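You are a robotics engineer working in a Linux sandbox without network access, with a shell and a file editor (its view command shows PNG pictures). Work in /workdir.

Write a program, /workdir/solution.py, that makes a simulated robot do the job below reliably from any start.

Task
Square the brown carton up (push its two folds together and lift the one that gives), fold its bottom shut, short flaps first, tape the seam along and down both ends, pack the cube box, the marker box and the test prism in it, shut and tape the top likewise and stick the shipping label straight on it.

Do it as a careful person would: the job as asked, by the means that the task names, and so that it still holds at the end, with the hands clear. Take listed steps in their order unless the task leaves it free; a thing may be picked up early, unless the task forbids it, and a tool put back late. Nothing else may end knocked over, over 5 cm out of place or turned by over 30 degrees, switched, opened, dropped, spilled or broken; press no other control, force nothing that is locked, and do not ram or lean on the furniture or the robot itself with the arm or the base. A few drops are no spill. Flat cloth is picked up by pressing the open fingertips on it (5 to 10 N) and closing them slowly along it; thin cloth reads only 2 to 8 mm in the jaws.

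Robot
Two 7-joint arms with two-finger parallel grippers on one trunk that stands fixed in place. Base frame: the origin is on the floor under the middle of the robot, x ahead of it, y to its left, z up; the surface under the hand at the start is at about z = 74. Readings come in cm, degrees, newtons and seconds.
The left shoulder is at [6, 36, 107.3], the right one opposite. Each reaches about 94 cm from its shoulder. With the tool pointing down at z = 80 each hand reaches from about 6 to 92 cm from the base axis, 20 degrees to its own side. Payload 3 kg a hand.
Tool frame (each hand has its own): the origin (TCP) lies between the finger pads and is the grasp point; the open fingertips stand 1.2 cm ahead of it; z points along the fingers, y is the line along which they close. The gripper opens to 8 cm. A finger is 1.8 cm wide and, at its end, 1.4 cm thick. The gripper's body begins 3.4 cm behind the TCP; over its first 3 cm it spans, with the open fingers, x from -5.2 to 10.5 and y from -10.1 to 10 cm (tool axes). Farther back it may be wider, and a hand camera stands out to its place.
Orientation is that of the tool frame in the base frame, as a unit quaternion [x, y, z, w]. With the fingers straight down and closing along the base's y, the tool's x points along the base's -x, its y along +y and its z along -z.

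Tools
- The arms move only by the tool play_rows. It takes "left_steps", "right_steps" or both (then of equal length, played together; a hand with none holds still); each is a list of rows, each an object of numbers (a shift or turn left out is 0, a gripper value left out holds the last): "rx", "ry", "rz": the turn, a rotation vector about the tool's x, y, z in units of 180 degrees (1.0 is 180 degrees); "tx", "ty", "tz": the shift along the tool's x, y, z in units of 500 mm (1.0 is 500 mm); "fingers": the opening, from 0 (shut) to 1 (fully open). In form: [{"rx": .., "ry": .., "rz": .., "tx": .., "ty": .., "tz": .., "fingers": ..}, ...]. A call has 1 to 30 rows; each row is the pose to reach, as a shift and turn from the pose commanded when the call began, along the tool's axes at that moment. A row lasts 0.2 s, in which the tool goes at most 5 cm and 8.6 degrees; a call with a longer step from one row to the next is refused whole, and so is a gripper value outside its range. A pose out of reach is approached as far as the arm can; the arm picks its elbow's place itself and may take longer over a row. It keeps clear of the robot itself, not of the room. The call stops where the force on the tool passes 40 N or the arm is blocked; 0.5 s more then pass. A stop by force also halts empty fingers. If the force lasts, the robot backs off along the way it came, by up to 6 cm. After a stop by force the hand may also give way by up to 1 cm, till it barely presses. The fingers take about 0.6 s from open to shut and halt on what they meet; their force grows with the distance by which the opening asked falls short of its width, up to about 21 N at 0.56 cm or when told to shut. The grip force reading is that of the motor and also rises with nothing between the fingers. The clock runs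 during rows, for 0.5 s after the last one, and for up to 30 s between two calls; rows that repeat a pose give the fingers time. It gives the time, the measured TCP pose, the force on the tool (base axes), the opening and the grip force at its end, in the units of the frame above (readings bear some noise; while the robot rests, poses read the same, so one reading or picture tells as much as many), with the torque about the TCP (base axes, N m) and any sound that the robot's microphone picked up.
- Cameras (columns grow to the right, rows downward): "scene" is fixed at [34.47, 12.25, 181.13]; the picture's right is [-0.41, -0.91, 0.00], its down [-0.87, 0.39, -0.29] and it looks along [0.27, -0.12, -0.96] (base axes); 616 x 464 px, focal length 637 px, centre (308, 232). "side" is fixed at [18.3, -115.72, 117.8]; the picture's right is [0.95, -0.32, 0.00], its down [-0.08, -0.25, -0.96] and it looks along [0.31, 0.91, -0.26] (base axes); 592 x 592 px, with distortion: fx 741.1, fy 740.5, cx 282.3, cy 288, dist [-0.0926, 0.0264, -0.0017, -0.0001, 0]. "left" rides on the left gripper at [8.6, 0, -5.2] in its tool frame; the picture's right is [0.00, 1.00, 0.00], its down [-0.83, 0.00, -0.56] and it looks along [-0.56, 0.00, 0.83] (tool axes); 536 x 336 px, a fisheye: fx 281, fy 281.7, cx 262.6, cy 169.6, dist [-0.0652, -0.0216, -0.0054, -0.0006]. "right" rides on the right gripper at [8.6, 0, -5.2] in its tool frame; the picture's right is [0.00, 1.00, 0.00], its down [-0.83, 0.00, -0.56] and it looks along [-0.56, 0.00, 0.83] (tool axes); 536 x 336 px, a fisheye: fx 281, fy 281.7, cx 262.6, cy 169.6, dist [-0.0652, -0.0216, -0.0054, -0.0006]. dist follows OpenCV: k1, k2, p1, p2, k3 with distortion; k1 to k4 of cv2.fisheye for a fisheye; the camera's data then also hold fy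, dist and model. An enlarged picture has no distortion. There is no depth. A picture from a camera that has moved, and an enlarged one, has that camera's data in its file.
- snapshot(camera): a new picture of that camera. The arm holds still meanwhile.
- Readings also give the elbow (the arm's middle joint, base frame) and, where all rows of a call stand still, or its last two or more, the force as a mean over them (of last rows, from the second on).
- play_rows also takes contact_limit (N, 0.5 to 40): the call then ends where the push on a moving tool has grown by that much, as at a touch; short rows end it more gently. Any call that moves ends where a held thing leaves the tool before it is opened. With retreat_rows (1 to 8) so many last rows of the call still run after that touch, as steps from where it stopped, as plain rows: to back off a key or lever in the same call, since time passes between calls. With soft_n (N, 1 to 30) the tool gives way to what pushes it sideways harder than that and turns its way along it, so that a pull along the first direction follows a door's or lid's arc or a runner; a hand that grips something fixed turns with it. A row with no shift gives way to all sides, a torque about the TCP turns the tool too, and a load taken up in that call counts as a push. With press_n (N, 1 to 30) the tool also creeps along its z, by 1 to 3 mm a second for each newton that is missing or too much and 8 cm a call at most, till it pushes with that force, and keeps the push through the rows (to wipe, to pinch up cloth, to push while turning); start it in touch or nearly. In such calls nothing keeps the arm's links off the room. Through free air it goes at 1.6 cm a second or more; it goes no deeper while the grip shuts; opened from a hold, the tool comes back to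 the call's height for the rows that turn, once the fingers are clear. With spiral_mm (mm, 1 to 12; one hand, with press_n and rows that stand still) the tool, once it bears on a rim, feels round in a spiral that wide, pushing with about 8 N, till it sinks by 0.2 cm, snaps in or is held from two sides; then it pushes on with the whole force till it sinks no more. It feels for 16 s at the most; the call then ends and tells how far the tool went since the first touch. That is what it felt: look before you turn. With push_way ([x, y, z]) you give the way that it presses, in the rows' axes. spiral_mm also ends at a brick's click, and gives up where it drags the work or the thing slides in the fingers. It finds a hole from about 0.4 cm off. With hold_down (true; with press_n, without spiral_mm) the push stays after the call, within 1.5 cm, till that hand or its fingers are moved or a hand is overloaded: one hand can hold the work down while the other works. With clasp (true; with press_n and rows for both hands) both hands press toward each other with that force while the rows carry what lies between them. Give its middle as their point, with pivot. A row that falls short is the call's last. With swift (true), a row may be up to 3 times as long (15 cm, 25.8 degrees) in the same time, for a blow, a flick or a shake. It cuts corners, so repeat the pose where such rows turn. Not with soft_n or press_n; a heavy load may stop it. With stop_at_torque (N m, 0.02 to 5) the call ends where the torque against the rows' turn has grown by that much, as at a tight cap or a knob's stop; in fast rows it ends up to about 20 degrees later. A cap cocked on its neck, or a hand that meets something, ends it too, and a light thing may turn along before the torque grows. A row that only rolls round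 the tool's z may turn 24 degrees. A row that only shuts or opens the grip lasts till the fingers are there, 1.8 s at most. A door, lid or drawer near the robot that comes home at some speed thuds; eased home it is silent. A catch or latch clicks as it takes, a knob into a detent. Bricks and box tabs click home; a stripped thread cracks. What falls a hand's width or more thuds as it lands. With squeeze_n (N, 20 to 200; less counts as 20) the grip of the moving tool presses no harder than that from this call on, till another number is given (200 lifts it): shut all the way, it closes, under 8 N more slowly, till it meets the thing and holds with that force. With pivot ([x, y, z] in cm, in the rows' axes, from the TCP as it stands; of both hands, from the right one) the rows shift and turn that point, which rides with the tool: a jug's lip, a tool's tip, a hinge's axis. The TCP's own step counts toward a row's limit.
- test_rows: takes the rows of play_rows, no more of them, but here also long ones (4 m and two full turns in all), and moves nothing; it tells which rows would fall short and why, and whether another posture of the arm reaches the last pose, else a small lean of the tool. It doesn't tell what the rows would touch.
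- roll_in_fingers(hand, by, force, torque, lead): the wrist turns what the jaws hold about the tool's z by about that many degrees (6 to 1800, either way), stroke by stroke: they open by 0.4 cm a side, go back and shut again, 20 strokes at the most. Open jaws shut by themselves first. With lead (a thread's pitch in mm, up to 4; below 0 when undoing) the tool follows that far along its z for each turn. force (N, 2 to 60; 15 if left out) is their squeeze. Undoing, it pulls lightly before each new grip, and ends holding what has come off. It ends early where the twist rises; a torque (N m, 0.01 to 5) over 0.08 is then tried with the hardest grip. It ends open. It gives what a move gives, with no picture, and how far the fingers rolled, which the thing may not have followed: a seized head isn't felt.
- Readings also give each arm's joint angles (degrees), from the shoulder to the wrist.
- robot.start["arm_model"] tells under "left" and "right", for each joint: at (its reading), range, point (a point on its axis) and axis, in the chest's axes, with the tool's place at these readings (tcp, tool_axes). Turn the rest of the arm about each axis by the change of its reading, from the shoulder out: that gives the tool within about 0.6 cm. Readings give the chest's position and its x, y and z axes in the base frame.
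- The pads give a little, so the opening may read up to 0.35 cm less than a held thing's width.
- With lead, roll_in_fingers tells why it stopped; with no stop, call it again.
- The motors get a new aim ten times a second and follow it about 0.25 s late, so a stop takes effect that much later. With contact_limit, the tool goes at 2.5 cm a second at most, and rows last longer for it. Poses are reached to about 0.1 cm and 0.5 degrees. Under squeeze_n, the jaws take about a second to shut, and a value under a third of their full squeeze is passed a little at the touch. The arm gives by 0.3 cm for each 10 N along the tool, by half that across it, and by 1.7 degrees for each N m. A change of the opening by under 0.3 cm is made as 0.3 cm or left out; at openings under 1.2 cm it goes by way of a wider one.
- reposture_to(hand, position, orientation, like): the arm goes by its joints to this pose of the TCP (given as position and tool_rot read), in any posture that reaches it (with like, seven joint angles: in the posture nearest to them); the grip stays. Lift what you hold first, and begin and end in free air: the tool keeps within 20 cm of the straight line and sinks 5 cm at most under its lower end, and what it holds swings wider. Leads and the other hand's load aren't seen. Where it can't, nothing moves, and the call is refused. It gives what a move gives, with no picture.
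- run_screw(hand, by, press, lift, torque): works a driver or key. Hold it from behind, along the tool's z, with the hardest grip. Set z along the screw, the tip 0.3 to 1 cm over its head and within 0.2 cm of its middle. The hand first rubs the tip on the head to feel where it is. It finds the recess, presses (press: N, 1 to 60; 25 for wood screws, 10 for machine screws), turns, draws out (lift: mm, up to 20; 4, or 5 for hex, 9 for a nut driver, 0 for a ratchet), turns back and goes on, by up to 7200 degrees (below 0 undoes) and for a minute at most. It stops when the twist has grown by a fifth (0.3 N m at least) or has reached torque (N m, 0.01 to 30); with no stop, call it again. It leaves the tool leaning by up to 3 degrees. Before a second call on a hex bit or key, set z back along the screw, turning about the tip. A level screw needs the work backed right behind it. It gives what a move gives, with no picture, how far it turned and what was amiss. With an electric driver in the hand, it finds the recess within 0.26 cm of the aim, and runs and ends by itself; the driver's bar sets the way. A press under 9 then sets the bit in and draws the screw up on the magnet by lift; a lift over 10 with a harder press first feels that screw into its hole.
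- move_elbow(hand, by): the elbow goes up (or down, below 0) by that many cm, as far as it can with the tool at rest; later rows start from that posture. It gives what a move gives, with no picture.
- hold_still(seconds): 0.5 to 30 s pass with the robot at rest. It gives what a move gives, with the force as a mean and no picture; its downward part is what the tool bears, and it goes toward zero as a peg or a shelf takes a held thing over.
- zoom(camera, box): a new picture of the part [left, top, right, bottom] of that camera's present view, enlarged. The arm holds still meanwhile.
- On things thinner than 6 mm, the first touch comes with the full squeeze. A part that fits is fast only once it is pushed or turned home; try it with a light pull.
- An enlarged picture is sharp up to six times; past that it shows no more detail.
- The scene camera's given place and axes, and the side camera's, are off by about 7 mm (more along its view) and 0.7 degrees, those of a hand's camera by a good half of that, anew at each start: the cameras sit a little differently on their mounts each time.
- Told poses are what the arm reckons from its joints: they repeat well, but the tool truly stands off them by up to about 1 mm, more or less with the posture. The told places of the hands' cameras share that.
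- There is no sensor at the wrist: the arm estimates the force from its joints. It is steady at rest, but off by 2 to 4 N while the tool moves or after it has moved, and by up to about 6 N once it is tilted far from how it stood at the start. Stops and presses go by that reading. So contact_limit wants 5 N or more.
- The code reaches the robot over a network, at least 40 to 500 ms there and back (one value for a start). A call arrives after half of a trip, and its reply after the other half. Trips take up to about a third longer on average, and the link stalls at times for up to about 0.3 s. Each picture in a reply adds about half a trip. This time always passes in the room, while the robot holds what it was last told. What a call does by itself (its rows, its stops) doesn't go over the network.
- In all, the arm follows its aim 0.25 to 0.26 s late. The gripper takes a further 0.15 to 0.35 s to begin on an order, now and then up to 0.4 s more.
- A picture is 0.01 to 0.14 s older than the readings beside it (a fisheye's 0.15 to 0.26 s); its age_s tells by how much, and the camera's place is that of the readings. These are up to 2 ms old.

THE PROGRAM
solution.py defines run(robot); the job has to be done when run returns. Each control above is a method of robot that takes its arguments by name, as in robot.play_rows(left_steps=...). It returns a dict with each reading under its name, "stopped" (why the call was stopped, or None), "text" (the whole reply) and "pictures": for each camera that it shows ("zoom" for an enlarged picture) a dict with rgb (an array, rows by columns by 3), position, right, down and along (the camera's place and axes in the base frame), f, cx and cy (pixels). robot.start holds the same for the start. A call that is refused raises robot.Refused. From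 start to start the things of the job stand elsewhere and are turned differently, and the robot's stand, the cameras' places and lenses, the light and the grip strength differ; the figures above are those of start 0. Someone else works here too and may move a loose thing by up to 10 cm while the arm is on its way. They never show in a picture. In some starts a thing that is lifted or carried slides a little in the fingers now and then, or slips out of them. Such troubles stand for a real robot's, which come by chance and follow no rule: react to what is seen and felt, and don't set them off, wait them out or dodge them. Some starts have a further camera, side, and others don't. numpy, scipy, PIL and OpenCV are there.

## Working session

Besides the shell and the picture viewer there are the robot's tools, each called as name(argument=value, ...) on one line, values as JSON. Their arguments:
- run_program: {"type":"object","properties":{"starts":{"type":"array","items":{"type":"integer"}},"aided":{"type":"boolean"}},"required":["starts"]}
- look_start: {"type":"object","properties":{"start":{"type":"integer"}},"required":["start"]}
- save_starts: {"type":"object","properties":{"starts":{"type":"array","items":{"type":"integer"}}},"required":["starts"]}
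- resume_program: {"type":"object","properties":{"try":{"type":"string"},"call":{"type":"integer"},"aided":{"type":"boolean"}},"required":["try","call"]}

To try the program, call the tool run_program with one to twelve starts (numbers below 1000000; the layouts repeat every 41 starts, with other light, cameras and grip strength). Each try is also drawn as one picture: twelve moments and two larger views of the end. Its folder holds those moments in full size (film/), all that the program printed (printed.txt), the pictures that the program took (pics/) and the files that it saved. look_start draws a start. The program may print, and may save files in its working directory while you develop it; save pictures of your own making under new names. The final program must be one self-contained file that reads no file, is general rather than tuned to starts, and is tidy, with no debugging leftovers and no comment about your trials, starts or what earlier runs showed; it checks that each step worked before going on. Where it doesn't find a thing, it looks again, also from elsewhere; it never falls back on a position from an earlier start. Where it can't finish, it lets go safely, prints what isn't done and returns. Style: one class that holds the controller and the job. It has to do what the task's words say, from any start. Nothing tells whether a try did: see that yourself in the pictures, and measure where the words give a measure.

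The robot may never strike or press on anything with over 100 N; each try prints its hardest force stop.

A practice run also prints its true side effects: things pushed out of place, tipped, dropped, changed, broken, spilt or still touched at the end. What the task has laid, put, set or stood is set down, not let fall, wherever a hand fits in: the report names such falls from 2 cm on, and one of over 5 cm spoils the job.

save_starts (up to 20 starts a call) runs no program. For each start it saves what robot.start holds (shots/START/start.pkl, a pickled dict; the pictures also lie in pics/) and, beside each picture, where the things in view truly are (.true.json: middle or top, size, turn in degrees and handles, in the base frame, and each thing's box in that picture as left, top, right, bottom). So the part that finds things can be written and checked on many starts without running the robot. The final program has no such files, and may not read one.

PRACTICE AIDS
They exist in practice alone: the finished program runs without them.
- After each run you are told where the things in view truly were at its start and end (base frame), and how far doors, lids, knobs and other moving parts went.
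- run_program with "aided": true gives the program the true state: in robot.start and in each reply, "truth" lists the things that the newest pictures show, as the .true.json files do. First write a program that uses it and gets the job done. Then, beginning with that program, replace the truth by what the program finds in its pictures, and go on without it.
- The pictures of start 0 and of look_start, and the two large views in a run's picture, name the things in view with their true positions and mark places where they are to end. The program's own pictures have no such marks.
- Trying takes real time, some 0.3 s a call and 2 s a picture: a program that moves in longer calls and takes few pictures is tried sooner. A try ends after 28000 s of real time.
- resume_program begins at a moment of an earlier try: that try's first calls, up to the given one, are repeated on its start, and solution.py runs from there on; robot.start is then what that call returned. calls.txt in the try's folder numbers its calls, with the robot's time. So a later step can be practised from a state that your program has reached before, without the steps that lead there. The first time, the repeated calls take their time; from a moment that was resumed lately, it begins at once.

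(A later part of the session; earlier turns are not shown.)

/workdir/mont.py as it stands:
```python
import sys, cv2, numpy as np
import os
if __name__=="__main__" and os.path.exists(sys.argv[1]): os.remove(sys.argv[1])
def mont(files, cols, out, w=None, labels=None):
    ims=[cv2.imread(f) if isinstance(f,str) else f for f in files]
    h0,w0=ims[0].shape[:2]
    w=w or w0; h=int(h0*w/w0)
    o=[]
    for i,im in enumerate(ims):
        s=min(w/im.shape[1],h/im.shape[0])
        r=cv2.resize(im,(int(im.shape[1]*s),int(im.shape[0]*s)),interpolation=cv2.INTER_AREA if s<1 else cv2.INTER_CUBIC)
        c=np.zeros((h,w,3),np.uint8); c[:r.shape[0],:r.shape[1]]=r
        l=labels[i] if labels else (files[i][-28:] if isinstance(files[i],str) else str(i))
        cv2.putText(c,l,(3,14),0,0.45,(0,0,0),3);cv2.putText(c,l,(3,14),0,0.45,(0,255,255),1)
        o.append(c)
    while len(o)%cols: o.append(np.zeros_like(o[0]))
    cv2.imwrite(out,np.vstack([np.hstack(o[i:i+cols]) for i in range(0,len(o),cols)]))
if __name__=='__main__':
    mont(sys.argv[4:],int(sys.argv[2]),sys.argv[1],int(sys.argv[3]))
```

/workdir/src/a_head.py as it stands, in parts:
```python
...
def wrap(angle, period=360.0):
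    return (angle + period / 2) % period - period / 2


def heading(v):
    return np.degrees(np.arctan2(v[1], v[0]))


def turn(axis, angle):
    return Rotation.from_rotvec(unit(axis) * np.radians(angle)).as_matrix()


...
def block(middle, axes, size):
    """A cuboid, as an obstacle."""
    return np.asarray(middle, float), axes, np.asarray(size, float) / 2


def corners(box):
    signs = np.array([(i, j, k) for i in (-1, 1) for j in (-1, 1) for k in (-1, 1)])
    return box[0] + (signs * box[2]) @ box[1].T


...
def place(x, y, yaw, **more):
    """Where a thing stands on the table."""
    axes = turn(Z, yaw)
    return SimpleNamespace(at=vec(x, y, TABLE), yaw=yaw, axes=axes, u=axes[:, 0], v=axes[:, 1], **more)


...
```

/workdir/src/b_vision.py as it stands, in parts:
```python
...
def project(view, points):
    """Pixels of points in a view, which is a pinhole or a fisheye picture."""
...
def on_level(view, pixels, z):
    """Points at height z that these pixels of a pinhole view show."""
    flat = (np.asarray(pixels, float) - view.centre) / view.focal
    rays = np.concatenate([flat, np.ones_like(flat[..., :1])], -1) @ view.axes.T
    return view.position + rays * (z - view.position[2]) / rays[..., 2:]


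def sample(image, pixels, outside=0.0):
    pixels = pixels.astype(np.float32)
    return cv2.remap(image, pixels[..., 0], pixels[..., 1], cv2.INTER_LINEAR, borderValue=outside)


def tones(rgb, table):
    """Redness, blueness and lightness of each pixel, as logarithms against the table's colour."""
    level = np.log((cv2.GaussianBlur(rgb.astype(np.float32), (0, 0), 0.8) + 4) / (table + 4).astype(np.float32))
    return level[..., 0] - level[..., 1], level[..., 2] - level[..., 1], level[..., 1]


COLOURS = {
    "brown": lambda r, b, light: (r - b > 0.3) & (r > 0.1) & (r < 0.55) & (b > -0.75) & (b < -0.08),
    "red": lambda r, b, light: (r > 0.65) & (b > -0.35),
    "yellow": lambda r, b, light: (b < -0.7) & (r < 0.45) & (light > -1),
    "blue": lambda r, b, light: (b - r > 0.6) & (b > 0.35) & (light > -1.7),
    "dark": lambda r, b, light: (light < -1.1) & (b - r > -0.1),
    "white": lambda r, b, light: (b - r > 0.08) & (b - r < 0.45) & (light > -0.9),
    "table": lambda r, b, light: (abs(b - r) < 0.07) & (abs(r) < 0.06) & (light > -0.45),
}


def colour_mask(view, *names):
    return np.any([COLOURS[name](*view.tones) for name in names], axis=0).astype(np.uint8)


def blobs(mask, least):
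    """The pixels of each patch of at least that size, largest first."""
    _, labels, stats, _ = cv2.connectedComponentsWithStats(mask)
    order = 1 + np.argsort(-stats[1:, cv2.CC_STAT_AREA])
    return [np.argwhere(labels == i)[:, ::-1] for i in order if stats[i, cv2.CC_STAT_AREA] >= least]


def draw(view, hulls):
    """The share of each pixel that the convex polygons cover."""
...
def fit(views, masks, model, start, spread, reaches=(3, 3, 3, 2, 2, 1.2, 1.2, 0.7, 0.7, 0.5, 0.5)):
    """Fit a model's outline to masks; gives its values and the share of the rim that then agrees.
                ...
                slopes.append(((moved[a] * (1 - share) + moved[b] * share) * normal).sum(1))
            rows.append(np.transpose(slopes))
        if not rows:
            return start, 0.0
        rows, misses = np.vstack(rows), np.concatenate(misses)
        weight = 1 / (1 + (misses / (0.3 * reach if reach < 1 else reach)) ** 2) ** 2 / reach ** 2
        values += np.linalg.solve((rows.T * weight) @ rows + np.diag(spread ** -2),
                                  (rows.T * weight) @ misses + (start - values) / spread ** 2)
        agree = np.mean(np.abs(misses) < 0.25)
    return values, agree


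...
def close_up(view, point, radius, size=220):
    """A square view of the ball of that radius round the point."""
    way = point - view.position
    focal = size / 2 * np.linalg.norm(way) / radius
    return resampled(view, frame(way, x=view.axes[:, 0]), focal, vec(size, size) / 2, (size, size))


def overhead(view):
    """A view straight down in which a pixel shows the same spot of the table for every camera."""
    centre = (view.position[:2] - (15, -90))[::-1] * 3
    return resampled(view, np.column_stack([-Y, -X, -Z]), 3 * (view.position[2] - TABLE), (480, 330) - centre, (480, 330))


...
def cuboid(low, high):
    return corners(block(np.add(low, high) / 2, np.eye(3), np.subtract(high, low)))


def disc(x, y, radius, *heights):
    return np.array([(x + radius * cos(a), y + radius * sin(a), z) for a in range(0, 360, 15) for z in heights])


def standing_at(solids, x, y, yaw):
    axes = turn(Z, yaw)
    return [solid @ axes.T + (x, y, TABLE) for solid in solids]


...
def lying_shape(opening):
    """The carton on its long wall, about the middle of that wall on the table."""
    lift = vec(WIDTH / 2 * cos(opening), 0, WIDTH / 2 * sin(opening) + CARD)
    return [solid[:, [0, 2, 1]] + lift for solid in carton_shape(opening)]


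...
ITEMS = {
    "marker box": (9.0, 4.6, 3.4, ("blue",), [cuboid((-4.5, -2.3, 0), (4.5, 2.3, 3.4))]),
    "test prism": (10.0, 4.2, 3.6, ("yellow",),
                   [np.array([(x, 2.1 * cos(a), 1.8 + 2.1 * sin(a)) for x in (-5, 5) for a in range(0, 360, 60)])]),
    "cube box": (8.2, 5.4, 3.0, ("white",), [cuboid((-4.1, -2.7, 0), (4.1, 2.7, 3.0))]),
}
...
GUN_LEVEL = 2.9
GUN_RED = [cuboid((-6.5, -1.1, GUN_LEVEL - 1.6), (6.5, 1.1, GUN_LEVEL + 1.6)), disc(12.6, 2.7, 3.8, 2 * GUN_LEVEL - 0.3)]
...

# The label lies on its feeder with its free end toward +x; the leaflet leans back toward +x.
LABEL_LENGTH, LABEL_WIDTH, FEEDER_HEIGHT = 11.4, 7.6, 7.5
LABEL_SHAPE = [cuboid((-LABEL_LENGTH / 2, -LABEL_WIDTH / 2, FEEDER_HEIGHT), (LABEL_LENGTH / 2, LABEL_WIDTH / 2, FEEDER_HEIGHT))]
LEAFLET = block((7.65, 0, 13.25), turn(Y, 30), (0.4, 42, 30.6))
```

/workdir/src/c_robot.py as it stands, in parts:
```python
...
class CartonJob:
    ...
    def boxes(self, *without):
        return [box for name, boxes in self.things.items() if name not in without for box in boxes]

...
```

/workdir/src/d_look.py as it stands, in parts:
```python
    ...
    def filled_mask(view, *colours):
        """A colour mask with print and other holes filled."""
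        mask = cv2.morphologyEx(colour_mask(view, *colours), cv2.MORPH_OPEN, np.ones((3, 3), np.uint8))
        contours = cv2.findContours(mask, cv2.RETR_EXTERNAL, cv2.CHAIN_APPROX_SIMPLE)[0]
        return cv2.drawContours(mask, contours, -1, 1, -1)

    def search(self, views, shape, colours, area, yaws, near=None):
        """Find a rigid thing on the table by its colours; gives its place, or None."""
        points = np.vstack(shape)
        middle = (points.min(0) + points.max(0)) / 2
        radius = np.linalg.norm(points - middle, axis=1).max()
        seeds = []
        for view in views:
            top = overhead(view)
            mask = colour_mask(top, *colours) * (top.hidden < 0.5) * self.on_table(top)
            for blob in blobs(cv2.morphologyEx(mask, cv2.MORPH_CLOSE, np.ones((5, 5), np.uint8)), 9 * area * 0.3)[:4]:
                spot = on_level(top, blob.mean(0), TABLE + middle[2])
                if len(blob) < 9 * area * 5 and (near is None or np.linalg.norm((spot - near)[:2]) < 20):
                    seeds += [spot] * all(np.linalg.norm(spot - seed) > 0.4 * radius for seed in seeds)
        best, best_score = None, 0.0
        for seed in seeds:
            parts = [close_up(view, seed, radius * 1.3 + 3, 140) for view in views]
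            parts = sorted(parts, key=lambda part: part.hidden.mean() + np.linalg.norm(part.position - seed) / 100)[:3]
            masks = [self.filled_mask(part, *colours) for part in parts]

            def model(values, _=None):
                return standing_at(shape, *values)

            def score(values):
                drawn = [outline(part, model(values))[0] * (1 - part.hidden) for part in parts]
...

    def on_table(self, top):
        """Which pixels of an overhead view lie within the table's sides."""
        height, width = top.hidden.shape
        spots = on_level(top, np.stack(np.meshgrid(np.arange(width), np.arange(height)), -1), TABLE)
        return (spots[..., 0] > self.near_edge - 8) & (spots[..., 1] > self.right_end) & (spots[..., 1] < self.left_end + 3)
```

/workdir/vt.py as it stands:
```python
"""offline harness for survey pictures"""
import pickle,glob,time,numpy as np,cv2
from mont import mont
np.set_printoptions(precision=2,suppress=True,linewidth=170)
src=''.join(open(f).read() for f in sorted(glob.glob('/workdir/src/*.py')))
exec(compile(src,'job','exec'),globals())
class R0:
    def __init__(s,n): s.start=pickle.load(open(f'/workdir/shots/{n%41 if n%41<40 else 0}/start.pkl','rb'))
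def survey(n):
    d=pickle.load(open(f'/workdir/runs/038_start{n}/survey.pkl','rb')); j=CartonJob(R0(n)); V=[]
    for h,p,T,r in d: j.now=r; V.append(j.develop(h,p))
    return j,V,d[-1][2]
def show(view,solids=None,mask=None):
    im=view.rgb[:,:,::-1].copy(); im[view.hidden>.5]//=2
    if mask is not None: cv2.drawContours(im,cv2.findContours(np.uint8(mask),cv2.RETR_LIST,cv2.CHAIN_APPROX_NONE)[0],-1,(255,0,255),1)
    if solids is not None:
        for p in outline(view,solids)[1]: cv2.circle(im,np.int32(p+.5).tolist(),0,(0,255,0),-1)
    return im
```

```bash
cd /workdir && python - <<'E'
import re
s=open('src/b_vision.py').read()
a=s.index('COLOURS = {'); b=s.index('def colour_mask')
s=s[:a]+'''COLOURS = {
    "brown": lambda r, b, light: (r - b > 0.15) & (r < 0.55) & (b > -0.9) & (b < -0.06),
    "red": lambda r, b, light: (r > 0.4) & (b > -0.2) & (light > -2),
    "yellow": lambda r, b, light: (b < -0.65) & (r < 0.38) & (light > -1),
    "blue": lambda r, b, light: (b - r > 0.38) & (light > -2),
    "dark": lambda r, b, light: (light < -0.7) & (b - r > 0.02) & (b - r < 0.5),
    "white": lambda r, b, light: (b - r > 0.055) & (b - r < 0.3) & (light > -0.7),
    "pale": lambda r, b, light: (b - r > 0.035) & (light > -0.7),
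}


'''+s[b:]
open('src/b_vision.py','w').write(s)
s=open('src/d_look.py').read()
s=s.replace("def search(self, views, shape, colours, area, yaws, near=None):","def search(self, views, name, shape, colours, area, yaws, near=None):")
s=s.replace('''        seeds = []
        for view in views:
            top = overhead(view)
            mask = colour_mask(top, *colours) * (top.hidden < 0.5) * self.on_table(top)
            for blob in blobs(cv2.morphologyEx(mask, cv2.MORPH_CLOSE, np.ones((5, 5), np.uint8)), 9 * area * 0.3)[:4]:
                spot = on_level(top, blob.mean(0), TABLE + middle[2])
                if len(blob) < 9 * area * 5 and (near is None or np.linalg.norm((spot - near)[:2]) < 20):
''','''        seeds = []
        for view in views:
            top = self.without_others(overhead(view), name)
            mask = self.filled_mask(top, *colours) * (top.hidden < 0.5)
            for blob in blobs(cv2.morphologyEx(mask, cv2.MORPH_CLOSE, np.ones((7, 7), np.uint8)), 9 * area * 0.35)[:6]:
                spot = on_level(top, blob.mean(0), TABLE + middle[2])
                if len(blob) < 9 * area * 5 and self.on_table(spot) and (near is None or np.linalg.norm((spot - near)[:2]) < 20):
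''')
s=s.replace("parts = [close_up(view, seed, radius * 1.3 + 3, 140) for view in views]","parts = [self.without_others(close_up(view, seed, radius * 1.3 + 3, 150), name) for view in views]")
a=s.index('    def on_table')
s=s[:a]+'''    def on_table(self, spots):
        x, y = spots[..., 0], spots[..., 1]
        return (x > self.near_edge) & (x < self.near_edge + 68) & (y > self.right_end) & (y < self.left_end)

    def without_others(self, view, name):
        """The view with the fixtures hidden that could be taken for the named thing."""
        alike = {"cube box": ("leaflet", "feeder"), "label": ("leaflet",), "carton": ("tape gun",), "test prism": ("tape gun",)}
        hulls = [cv2.convexHull(np.float32(project(view, corners(box))))[:, 0]
                 for thing in alike.get(name, ()) for box in self.things.get(thing, ())]
        return SimpleNamespace(**{**vars(view), "hidden": np.maximum(view.hidden, draw(view, hulls))})

    def find_table(self, views):
        """The table's near edge and its two ends: the lines beyond which little has the table's colour."""
        tops = [overhead(view) for view in views]
        seen = sum(1 - top.hidden for top in tops)
        off = sum((cv2.blur(top.tones[1] - top.tones[0], (3, 3)) > 0.028) * (1 - top.hidden) for top in tops)
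        xs = on_level(tops[0], [(0, row) for row in range(len(seen))], TABLE)[:, 0]
        ys = on_level(tops[0], [(column, 0) for column in range(seen.shape[1])], TABLE)[:, 1]

        def first_off(part, axis, candidates, values):
            share = ((off * part).sum(axis) + 1) / ((seen * part).sum(axis) + 1)
            return values[candidates & (share > 0.6)]

        self.near_edge = first_off(np.abs(ys + 10) < 50, 1, xs < 60, xs).max(initial=18)
        strip = (np.abs(xs - self.near_edge - 24) < 22)[:, None]
        self.left_end = first_off(strip, 0, ys > 40, ys).min(initial=60)
        self.right_end = first_off(strip, 0, ys < -60, ys).max(initial=-85)

    def find_leaflet(self, views):
        """The leaflet, by its lower part, which stands out against the table."""
        tops = [overhead(view) for view in views]
        masks, feet = [], []
        for top in tops:
            spots = on_level(top, np.stack(np.meshgrid(*map(np.arange, top.hidden.shape[::-1])), -1), TABLE)
            top.hidden = np.maximum(top.hidden, np.float32(~self.on_table(spots)))
            pale = cv2.morphologyEx(colour_mask(top, "pale") * (top.hidden < 0.5), cv2.MORPH_OPEN, np.ones((3, 3), np.uint8))
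            masks.append(np.zeros_like(pale))
            for blob in blobs(pale, 2000)[:1]:
                cv2.fillConvexPoly(masks[-1], cv2.convexHull(np.int32(blob)), 1)
                feet.append(spots[blob[:, 1], blob[:, 0]])
        if not feet:
            return None
        feet = np.vstack(feet)
        front = np.percentile(feet[:, 0], 2)
        start = (front, np.median(feet[feet[:, 0] < front + 8, 1]), 0)
        values, _ = fit(tops, masks, lambda values, _: standing_at([corners(LEAFLET)], *values), start, (10, 10, 20),
                        (8, 8, 5, 5, 3, 3, 1.5, 1.5, 0.9, 0.9))
        return place(*values)

    def find_label(self, views):
        """The label on its feeder; its x points to the free end."""
        feeder = self.search(views, "label", [cuboid((-6, -5.9, 0), (6, 5.9, FEEDER_HEIGHT))], ("dark", "white"), 150,
                             range(0, 90, 15))
        label = feeder and self.search(views, "label", LABEL_SHAPE, ("white",), 90, range(0, 180, 15), feeder.at)
        if label and (label.at - feeder.at) @ label.u < 0:
            label = place(*label.at[:2], label.yaw + 180)
        return label

    def find_item(self, views, name):
        length, width, _, colours, shape = ITEMS[name]
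        return self.search(views, name, shape, colours, length * width, range(0, 180, 15))

    def find_gun(self, views):
        near = None
        for view in views:
            top = overhead(view)
            red = cv2.morphologyEx(colour_mask(top, "red") * (top.hidden < 0.5), cv2.MORPH_CLOSE, np.ones((3, 3), np.uint8))
            parts = blobs(red, 120)[:2]
            if len(parts) == 2:
                handle, hub = sorted(parts, key=lambda part: np.divide(*np.linalg.eigvalsh(np.cov(part.T))))
                handle, hub = on_level(top, handle.mean(0), TABLE + GUN_LEVEL), on_level(top, hub.mean(0), TABLE + 2 * GUN_LEVEL)
                parts = [close_up(each, (handle + hub) / 2, 16) for each in views]
                values, agree = fit(parts, [colour_mask(part, "red") for part in parts],
                                    lambda values, _: standing_at(GUN_RED, *values),
                                    (*handle[:2], heading(hub - handle) - 12), (5, 5, 20), (2, 2, 1.2, 1.2, 0.7, 0.7, 0.5))
                if agree > (near.score if near else 0.4):
                    near = place(*values, score=agree)
        return near

    def find_flat_carton(self, views):
        """The flat carton, about the middle of its lower long wall; its x points to the fold that lifts."""
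        flat = self.search(views, "carton", lying_shape(2), ("brown",), 1000, range(-180, 0, 10))
        if flat is None:
            return None
        dark = []
        for along in (5, 11):
            slit = flat.at + Z + np.array([[flat.u * (along + d) + flat.v * v for d in np.linspace(-1, 1, 11)]
                                           for v in (-11, -9, -7, 7, 9, 11)])
            dark.append(sum(np.ptp(sample(view.tones[2], project(view, slit)), axis=1).sum()
                            * (sample(view.hidden, project(view, slit), 1.0).max() < 0.5) for view in views))
        return flat if dark[0] > dark[1] else place(*(flat.at + 16 * flat.u)[:2], flat.yaw + 180)

    def note_leaflet(self, leaflet):
        self.leaflet = leaflet
        self.things["leaflet"] = [block(leaflet.at + leaflet.axes @ (LEAFLET[0] + 3 * LEAFLET[1][:, 0]), leaflet.axes @ LEAFLET[1],
                                        (6, 42, 30.6))]

    def note_label(self, label):
        self.label = label
        self.things["feeder"] = [block(label.at - 2.6 * label.u + 3.75 * Z, label.axes, (12.4, 12.4, 7.5)),
                                 block(label.at + FEEDER_HEIGHT * Z, label.axes, (LABEL_LENGTH + 1, LABEL_WIDTH + 1, 0.6))]

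    def note_item(self, name, item):
        self.items[name] = item
        self.things[name] = [block(item.at + Z * ITEMS[name][2] / 2, item.axes, ITEMS[name][:3])]

    def note_gun(self, gun):
        self.gun = gun
        self.things["tape gun"] = gun_boxes(gun)

'''
open('src/d_look.py','w').write(s)
s=open('src/b_vision.py').read()
s=s.replace('''
# The label lies''','''

def gun_boxes(gun):
    """The lying gun as obstacles: handle, roll and nose."""
    parts = (((0, 0, 2.3), 0, (13, 2.4, 4.6)), ((12.6, 2.7, 2.9), 0, (10, 10, 5.8)), ((12.6, 2.7, 2.9), 45, (10, 10, 5.8)),
             ((20.7, -1.8, 2.9), -25, (9, 3.6, 5.8)))
    return [block(gun.at + gun.axes @ at, gun.axes @ turn(Z, yaw), size) for at, yaw, size in parts]


# The label lies''')
open('src/b_vision.py','w').write(s)
E
cat > /tmp/t.py <<'E'
import sys; sys.path.insert(0,'/workdir')
from vt import *
ims=[]
def err(f,t,dy=0,per=180,key='centre'):
    if f is None: return 'NONE'
    if t is None: return '(%.1f %.1f %.0f)'%(*f.at[:2],f.yaw)
    c=np.ravel(t[key]); return '%.1f %.1f %.1f/%.2f'%(*(f.at[:2]-c[:2]),wrap(f.yaw-t['yaw']-dy,per),getattr(f,'score',0))
for n in (1,7,11,23,26,30,34,39):
    j,V,T=survey(n); t0=time.time(); j.find_table(V); o='%d tab %.1f %.1f %.1f'%(n,j.near_edge,j.left_end,j.right_end)
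    L=j.find_leaflet(V); j.note_leaflet(L); o+=' leaf %.1f %.1f %.0f'%(*(L.at+7.65*L.u)[:2],L.yaw)
    g=j.find_gun(V); j.note_gun(g); o+=' gun '+err(g,T.get('red tape gun'),0,360,'handles')
    l=j.find_label(V); o+=' lab '+err(l,T['shipping label'],-90,360)
    if l: j.note_label(l)
    for k in ITEMS:
        f=j.find_item(V,k); o+=' %s '%k[:4]+err(f,T[k],90*(k=='test prism'))
        if f: j.note_item(k,f)
    c=j.find_flat_carton(V); o+=' C '+err(c,T.get('brown carton'),0,360); print(o,'t%.1f'%(time.time()-t0))
    S=[corners(b) for b in j.boxes()]+(standing_at(lying_shape(2),*c.at[:2],c.yaw) if c else [])
    ims.append(show(overhead(V[1]),S))
mont(ims,4,'v/a.png',480)
E
python /tmp/t.py
```

```text
1 tab 52.0 47.0 -74.3 leaf 98.8 -8.1 2 gun 0.1 0.5 0.2/0.41 lab 0.1 0.1 -0.9/0.43 mark 0.1 0.1 -0.4/0.62 test 0.2 0.2 -0.1/0.76 cube 0.3 -0.1 -1.0/0.42 C -0.0 0.1 -0.2/0.61 t0.9Traceback (most recent call last):
  File "/tmp/t.py", line 11, in <module>
    g=j.find_gun(V); j.note_gun(g); o+=' gun '+err(g,T.get('red tape gun'),0,360,'handles')
                     ~~~~~~~~~~^^^
  File "job", line 879, in note_gun
  File "job", line 411, in gun_boxes
AttributeError: 'NoneType' object has no attribute 'at'
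```

```bash
cd /workdir && sed -i 's/agree = np.mean(np.abs(misses) < 0.25)/agree = np.mean(np.abs(misses) < 0.6 * reach)/' src/b_vision.py && cat > /tmp/t2.py <<'E'
import sys; sys.path.insert(0,'/workdir')
from vt import *
ims=[]
for n in (1,30,39):
    j,V,T=survey(n); t=T['red tape gun']; H=np.array(t['handles'][0])
    P=[close_up(v,H+turn(Z,t['yaw'])@vec(8,0,0),17,400) for v in V[1:3]]
    def model(x,_=None): return standing_at([cuboid((-x[3],-x[4],2.9-x[5]),(x[3],x[4],2.9+x[5])),disc(x[6],x[7],x[8],x[9])],*x[:3])
    x,a=fit(P,[colour_mask(p,'red') for p in P],model,[*H[:2],t['yaw'],6.5,1.1,1.6,12.6,2.7,3.8,5.6],[1,1,.01,1,1,1,1,1,1,.02])
    print(x,a,H)
    ims+=[show(p,model(x),colour_mask(p,'red')) for p in P]
mont(ims,3,'v/a.png',400)
E
python /tmp/t2.py
```

```text
[ 66.86 -51.21  24.     6.18   0.93   1.25  12.12   2.92   3.25   5.6 ] 0.9424083769633508 [ 66.8 -52.2  76.9]
[ 59.86 -45.93 -21.     6.31   0.95   1.22  12.01   2.93   3.31   5.6 ] 0.9590163934426229 [ 60.2 -45.2  76.9]
[ 46.65 -50.09   9.     6.29   0.9    1.25  12.25   2.82   3.58   5.6 ] 0.9805825242718447 [ 46.2 -49.9  76.9]
```

```bash
cd /workdir && sed -n '/^def run/,$p' runs/020_start0/solution.py | head -14; sed -n '/^def run/,$p' runs/019_start0/solution.py | head -14; cat runs/020_start0/printed.txt | cut -c1-150 | head -12; cat runs/018_start0/printed.txt | cut -c1-150 | tail -14
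```

```text
def run(robot):
    b=Bot(robot); b.snap('side'); C,u,v=carton(b)
    RR=cradle(C,u,80)[1]; b.cmd['right']=(b.cmd['right'][0]-Z*.1-u*.15,RR)
    b.go(right=(cradle(C,u,82)[0]+Z*.2,RR),step=.3,hold=2); b.st('seat'); b.angles()
    pl,RL=b.cmd['left']; b.go(left=[(pl-u*1+Z*2,RL),(pl-u*8+Z*16,stop(C,u,0)[1]),(pl-u*14+Z*20,None)],step=2); b.st('left away'); b.snap('side'); b.angles()
    for a,e in((82,92),(92,105),(105,120),(120,135),(135,148)):
        b.go(right=[(cradle(C,u,t)[0]+Z*.2,RR) for t in np.linspace(a,e,10)],step=1,hold=2); b.st(f'th{e}'); b.snap('side'); b.angles()
    b.go(right=[(cradle(C,u,t)[0]+Z*.5,RR) for t in np.arange(148,88,-4)]+[(cradle(C,u,90)[0]+Z*5+u*3,RR)],step=1); b.wait(1); b.snap('side'); b.angles('released')
def run(robot):
    b=Bot(robot)
    for x,z in((56,105),(60,88)):
        b.go(left=([x,36,z],DOWN),right=([x,-36,z+3],DOWN),hold=2); b.q()
        for a in(-50,-65,-80,-95,-110,-80,-40,0):
            r=b.go(left=([x,36,z],rot(Z,a)@DOWN),right=([x,-36,z+3],rot(Z,a)@DOWN),hold=2); print(a,b.force('left'),b.force('right'),end=''); b.q()
            if r['stopped']: break
[2] seat t=39.5 | l [55.51 11.73 76.57] F[-3.8  8.9 18.4] g5.0 | r [ 59.45 -13.23  91.96] F[ -1.8 -11.9  19.1] g4.14
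     C [57.4, -1.0, 74.9] -81.0 4 walls [83.5, 96.5, 83.5] bot LRFB [0.0, -0.0, 0.3, 0.0] top [0.0, -0.0, 0.1, 0.0]
[3] left away t=43.2 | l [53.32 26.04 95.15] F[-1.3 -1.2  0.8] g5.0 | r [ 59.45 -12.93  91.99] F[-2.8 -4.6 21.9] g3.97
     C [57.4, -0.9, 74.2] -81.0 0 walls [80.6, 99.4, 80.6] bot LRFB [0.0, -0.0, 0.2, 0.1] top [0.0, -0.0, 0.1, 0.1]
[5] th92 t=46.6 | l [53.32 26.03 95.13] F[-1.5 -1.   0.9] g5.0 | r [ 58.97 -10.14  92.24] F[-1.7 -2.5 24.8] g3.88
     C [57.4, -0.9, 74.2] -81.0 0 walls [91.0, 89.0, 91.0] bot LRFB [0.0, -0.0, 0.2, 0.1] top [0.0, -0.0, 0.1, 0.1]
[7] th105 t=50.1 | l [53.35 26.03 95.12] F[-1.3 -0.6  0.9] g5.0 | r [58.28 -6.82 90.8 ] F[-2.1  1.4  6.8] g4.1
     C [57.2, 0.5, 74.2] -81.0 0 walls [100.3, 79.7, 100.3] bot LRFB [0.0, -0.0, 0.2, 0.1] top [0.0, -0.0, 0.1, 0.1]
[9] th120 t=53.6 | l [53.34 26.03 95.12] F[-1.3 -0.8  0.8] g5.0 | r [57.77 -3.16 89.49] F[-0.8  4.1 13.4] g4.28
     C [57.2, 0.5, 74.2] -81.0 0 walls [115.2, 64.8, 115.2] bot LRFB [0.0, -0.0, 0.2, 0.1] top [0.0, -0.0, 0.1, 0.1]
[11] th135 t=57.1 | l [53.36 26.02 95.11] F[-1.5 -0.2  0.3] g5.0 | r [57.28 -0.78 86.4 ] F[ 0.7 -0.3  3.1] g4.07
     C [57.3, -0.8, 74.2] -81.0 0 walls [135.0, 45.0, 135.0] bot LRFB [0.0, -0.0, 0.2, 0.1] top [0.0, -0.0, 0.1, 0.1]
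   ! off left 1.74 2.4 [-101.6, 19.9, 99.6, 145.7, 8.9, 34.7, -90.2]
[4] left away t=46.0 | l [52.38 31.92 94.9 ] F[ 1.3  0.9 -0.4] g5.0 | r [ 59.53 -13.29  91.97] F[ 0.2 -4.5 18.3] g4.01
     C [57.4, -0.9, 74.2] -80.0 0 walls [79.4, 100.6, 79.4] bot LRFB [0.0, -0.0, 0.3, 0.0] top [0.0, -0.0, 0.1, 0.0]
   ! 5 None ['the left forearm leant on something, up to 18 N']
[5] th100 t=49.1 | l [52.39 31.97 94.89] F[ 1.1  0.6 -0.5] g5.0 | r [58.18 -7.67 88.17] F[-0.6  1.2  2.1] g4.05
     C [56.1, 5.2, 74.2] -81.0 0 walls [30.3, 149.7, 30.3] bot LRFB [0.0, -0.0, 0.3, 0.0] top [0.0, -0.0, 0.1, 0.0]
   ! 7 None ['the left forearm leant on something, up to 16 N']
[7] th120 t=52.3 | l [52.45 31.99 94.86] F[-0.4  0.5  1. ] g5.0 | r [57.87 -3.51 82.61] F[0.5 1.5 1.3] g4.05
     C [56.1, 5.7, 74.2] -81.0 0 walls [19.8, 160.2, 19.8] bot LRFB [0.0, -0.0, 0.3, 0.0] top [0.0, -0.0, 0.1, 0.0]
[9] th135 t=56.7 | l [52.44 31.99 94.87] F[-0.4  0.5  0.9] g5.0 | r [57.36 -0.81 86.39] F[0.2 0.5 1. ] g4.05
     C [56.1, 5.7, 74.2] -81.0 0 walls [19.8, 160.2, 19.8] bot LRFB [0.0, -0.0, 0.3, 0.0] top [0.0, -0.0, 0.1, 0.0]
[11] th148 t=60.0 | l [52.44 31.99 94.86] F[-0.5  0.3  0.8] g5.0 | r [57.12  0.62 83.51] F[1.4 0.8 1. ] g4.05
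     C [56.1, 5.7, 74.2] -81.0 0 walls [19.8, 160.2, 19.8] bot LRFB [0.0, -0.0, 0.3, 0.0] top [0.0, -0.0, 0.1, 0.0]
    released C [56.1, 5.7, 74.2] -81.0 0 walls [19.8, 160.2, 19.8] bot LRFB [0.0, -0.0, 0.3, 0.0] top [0.0, -0.0, 0.1, 0.0]
```

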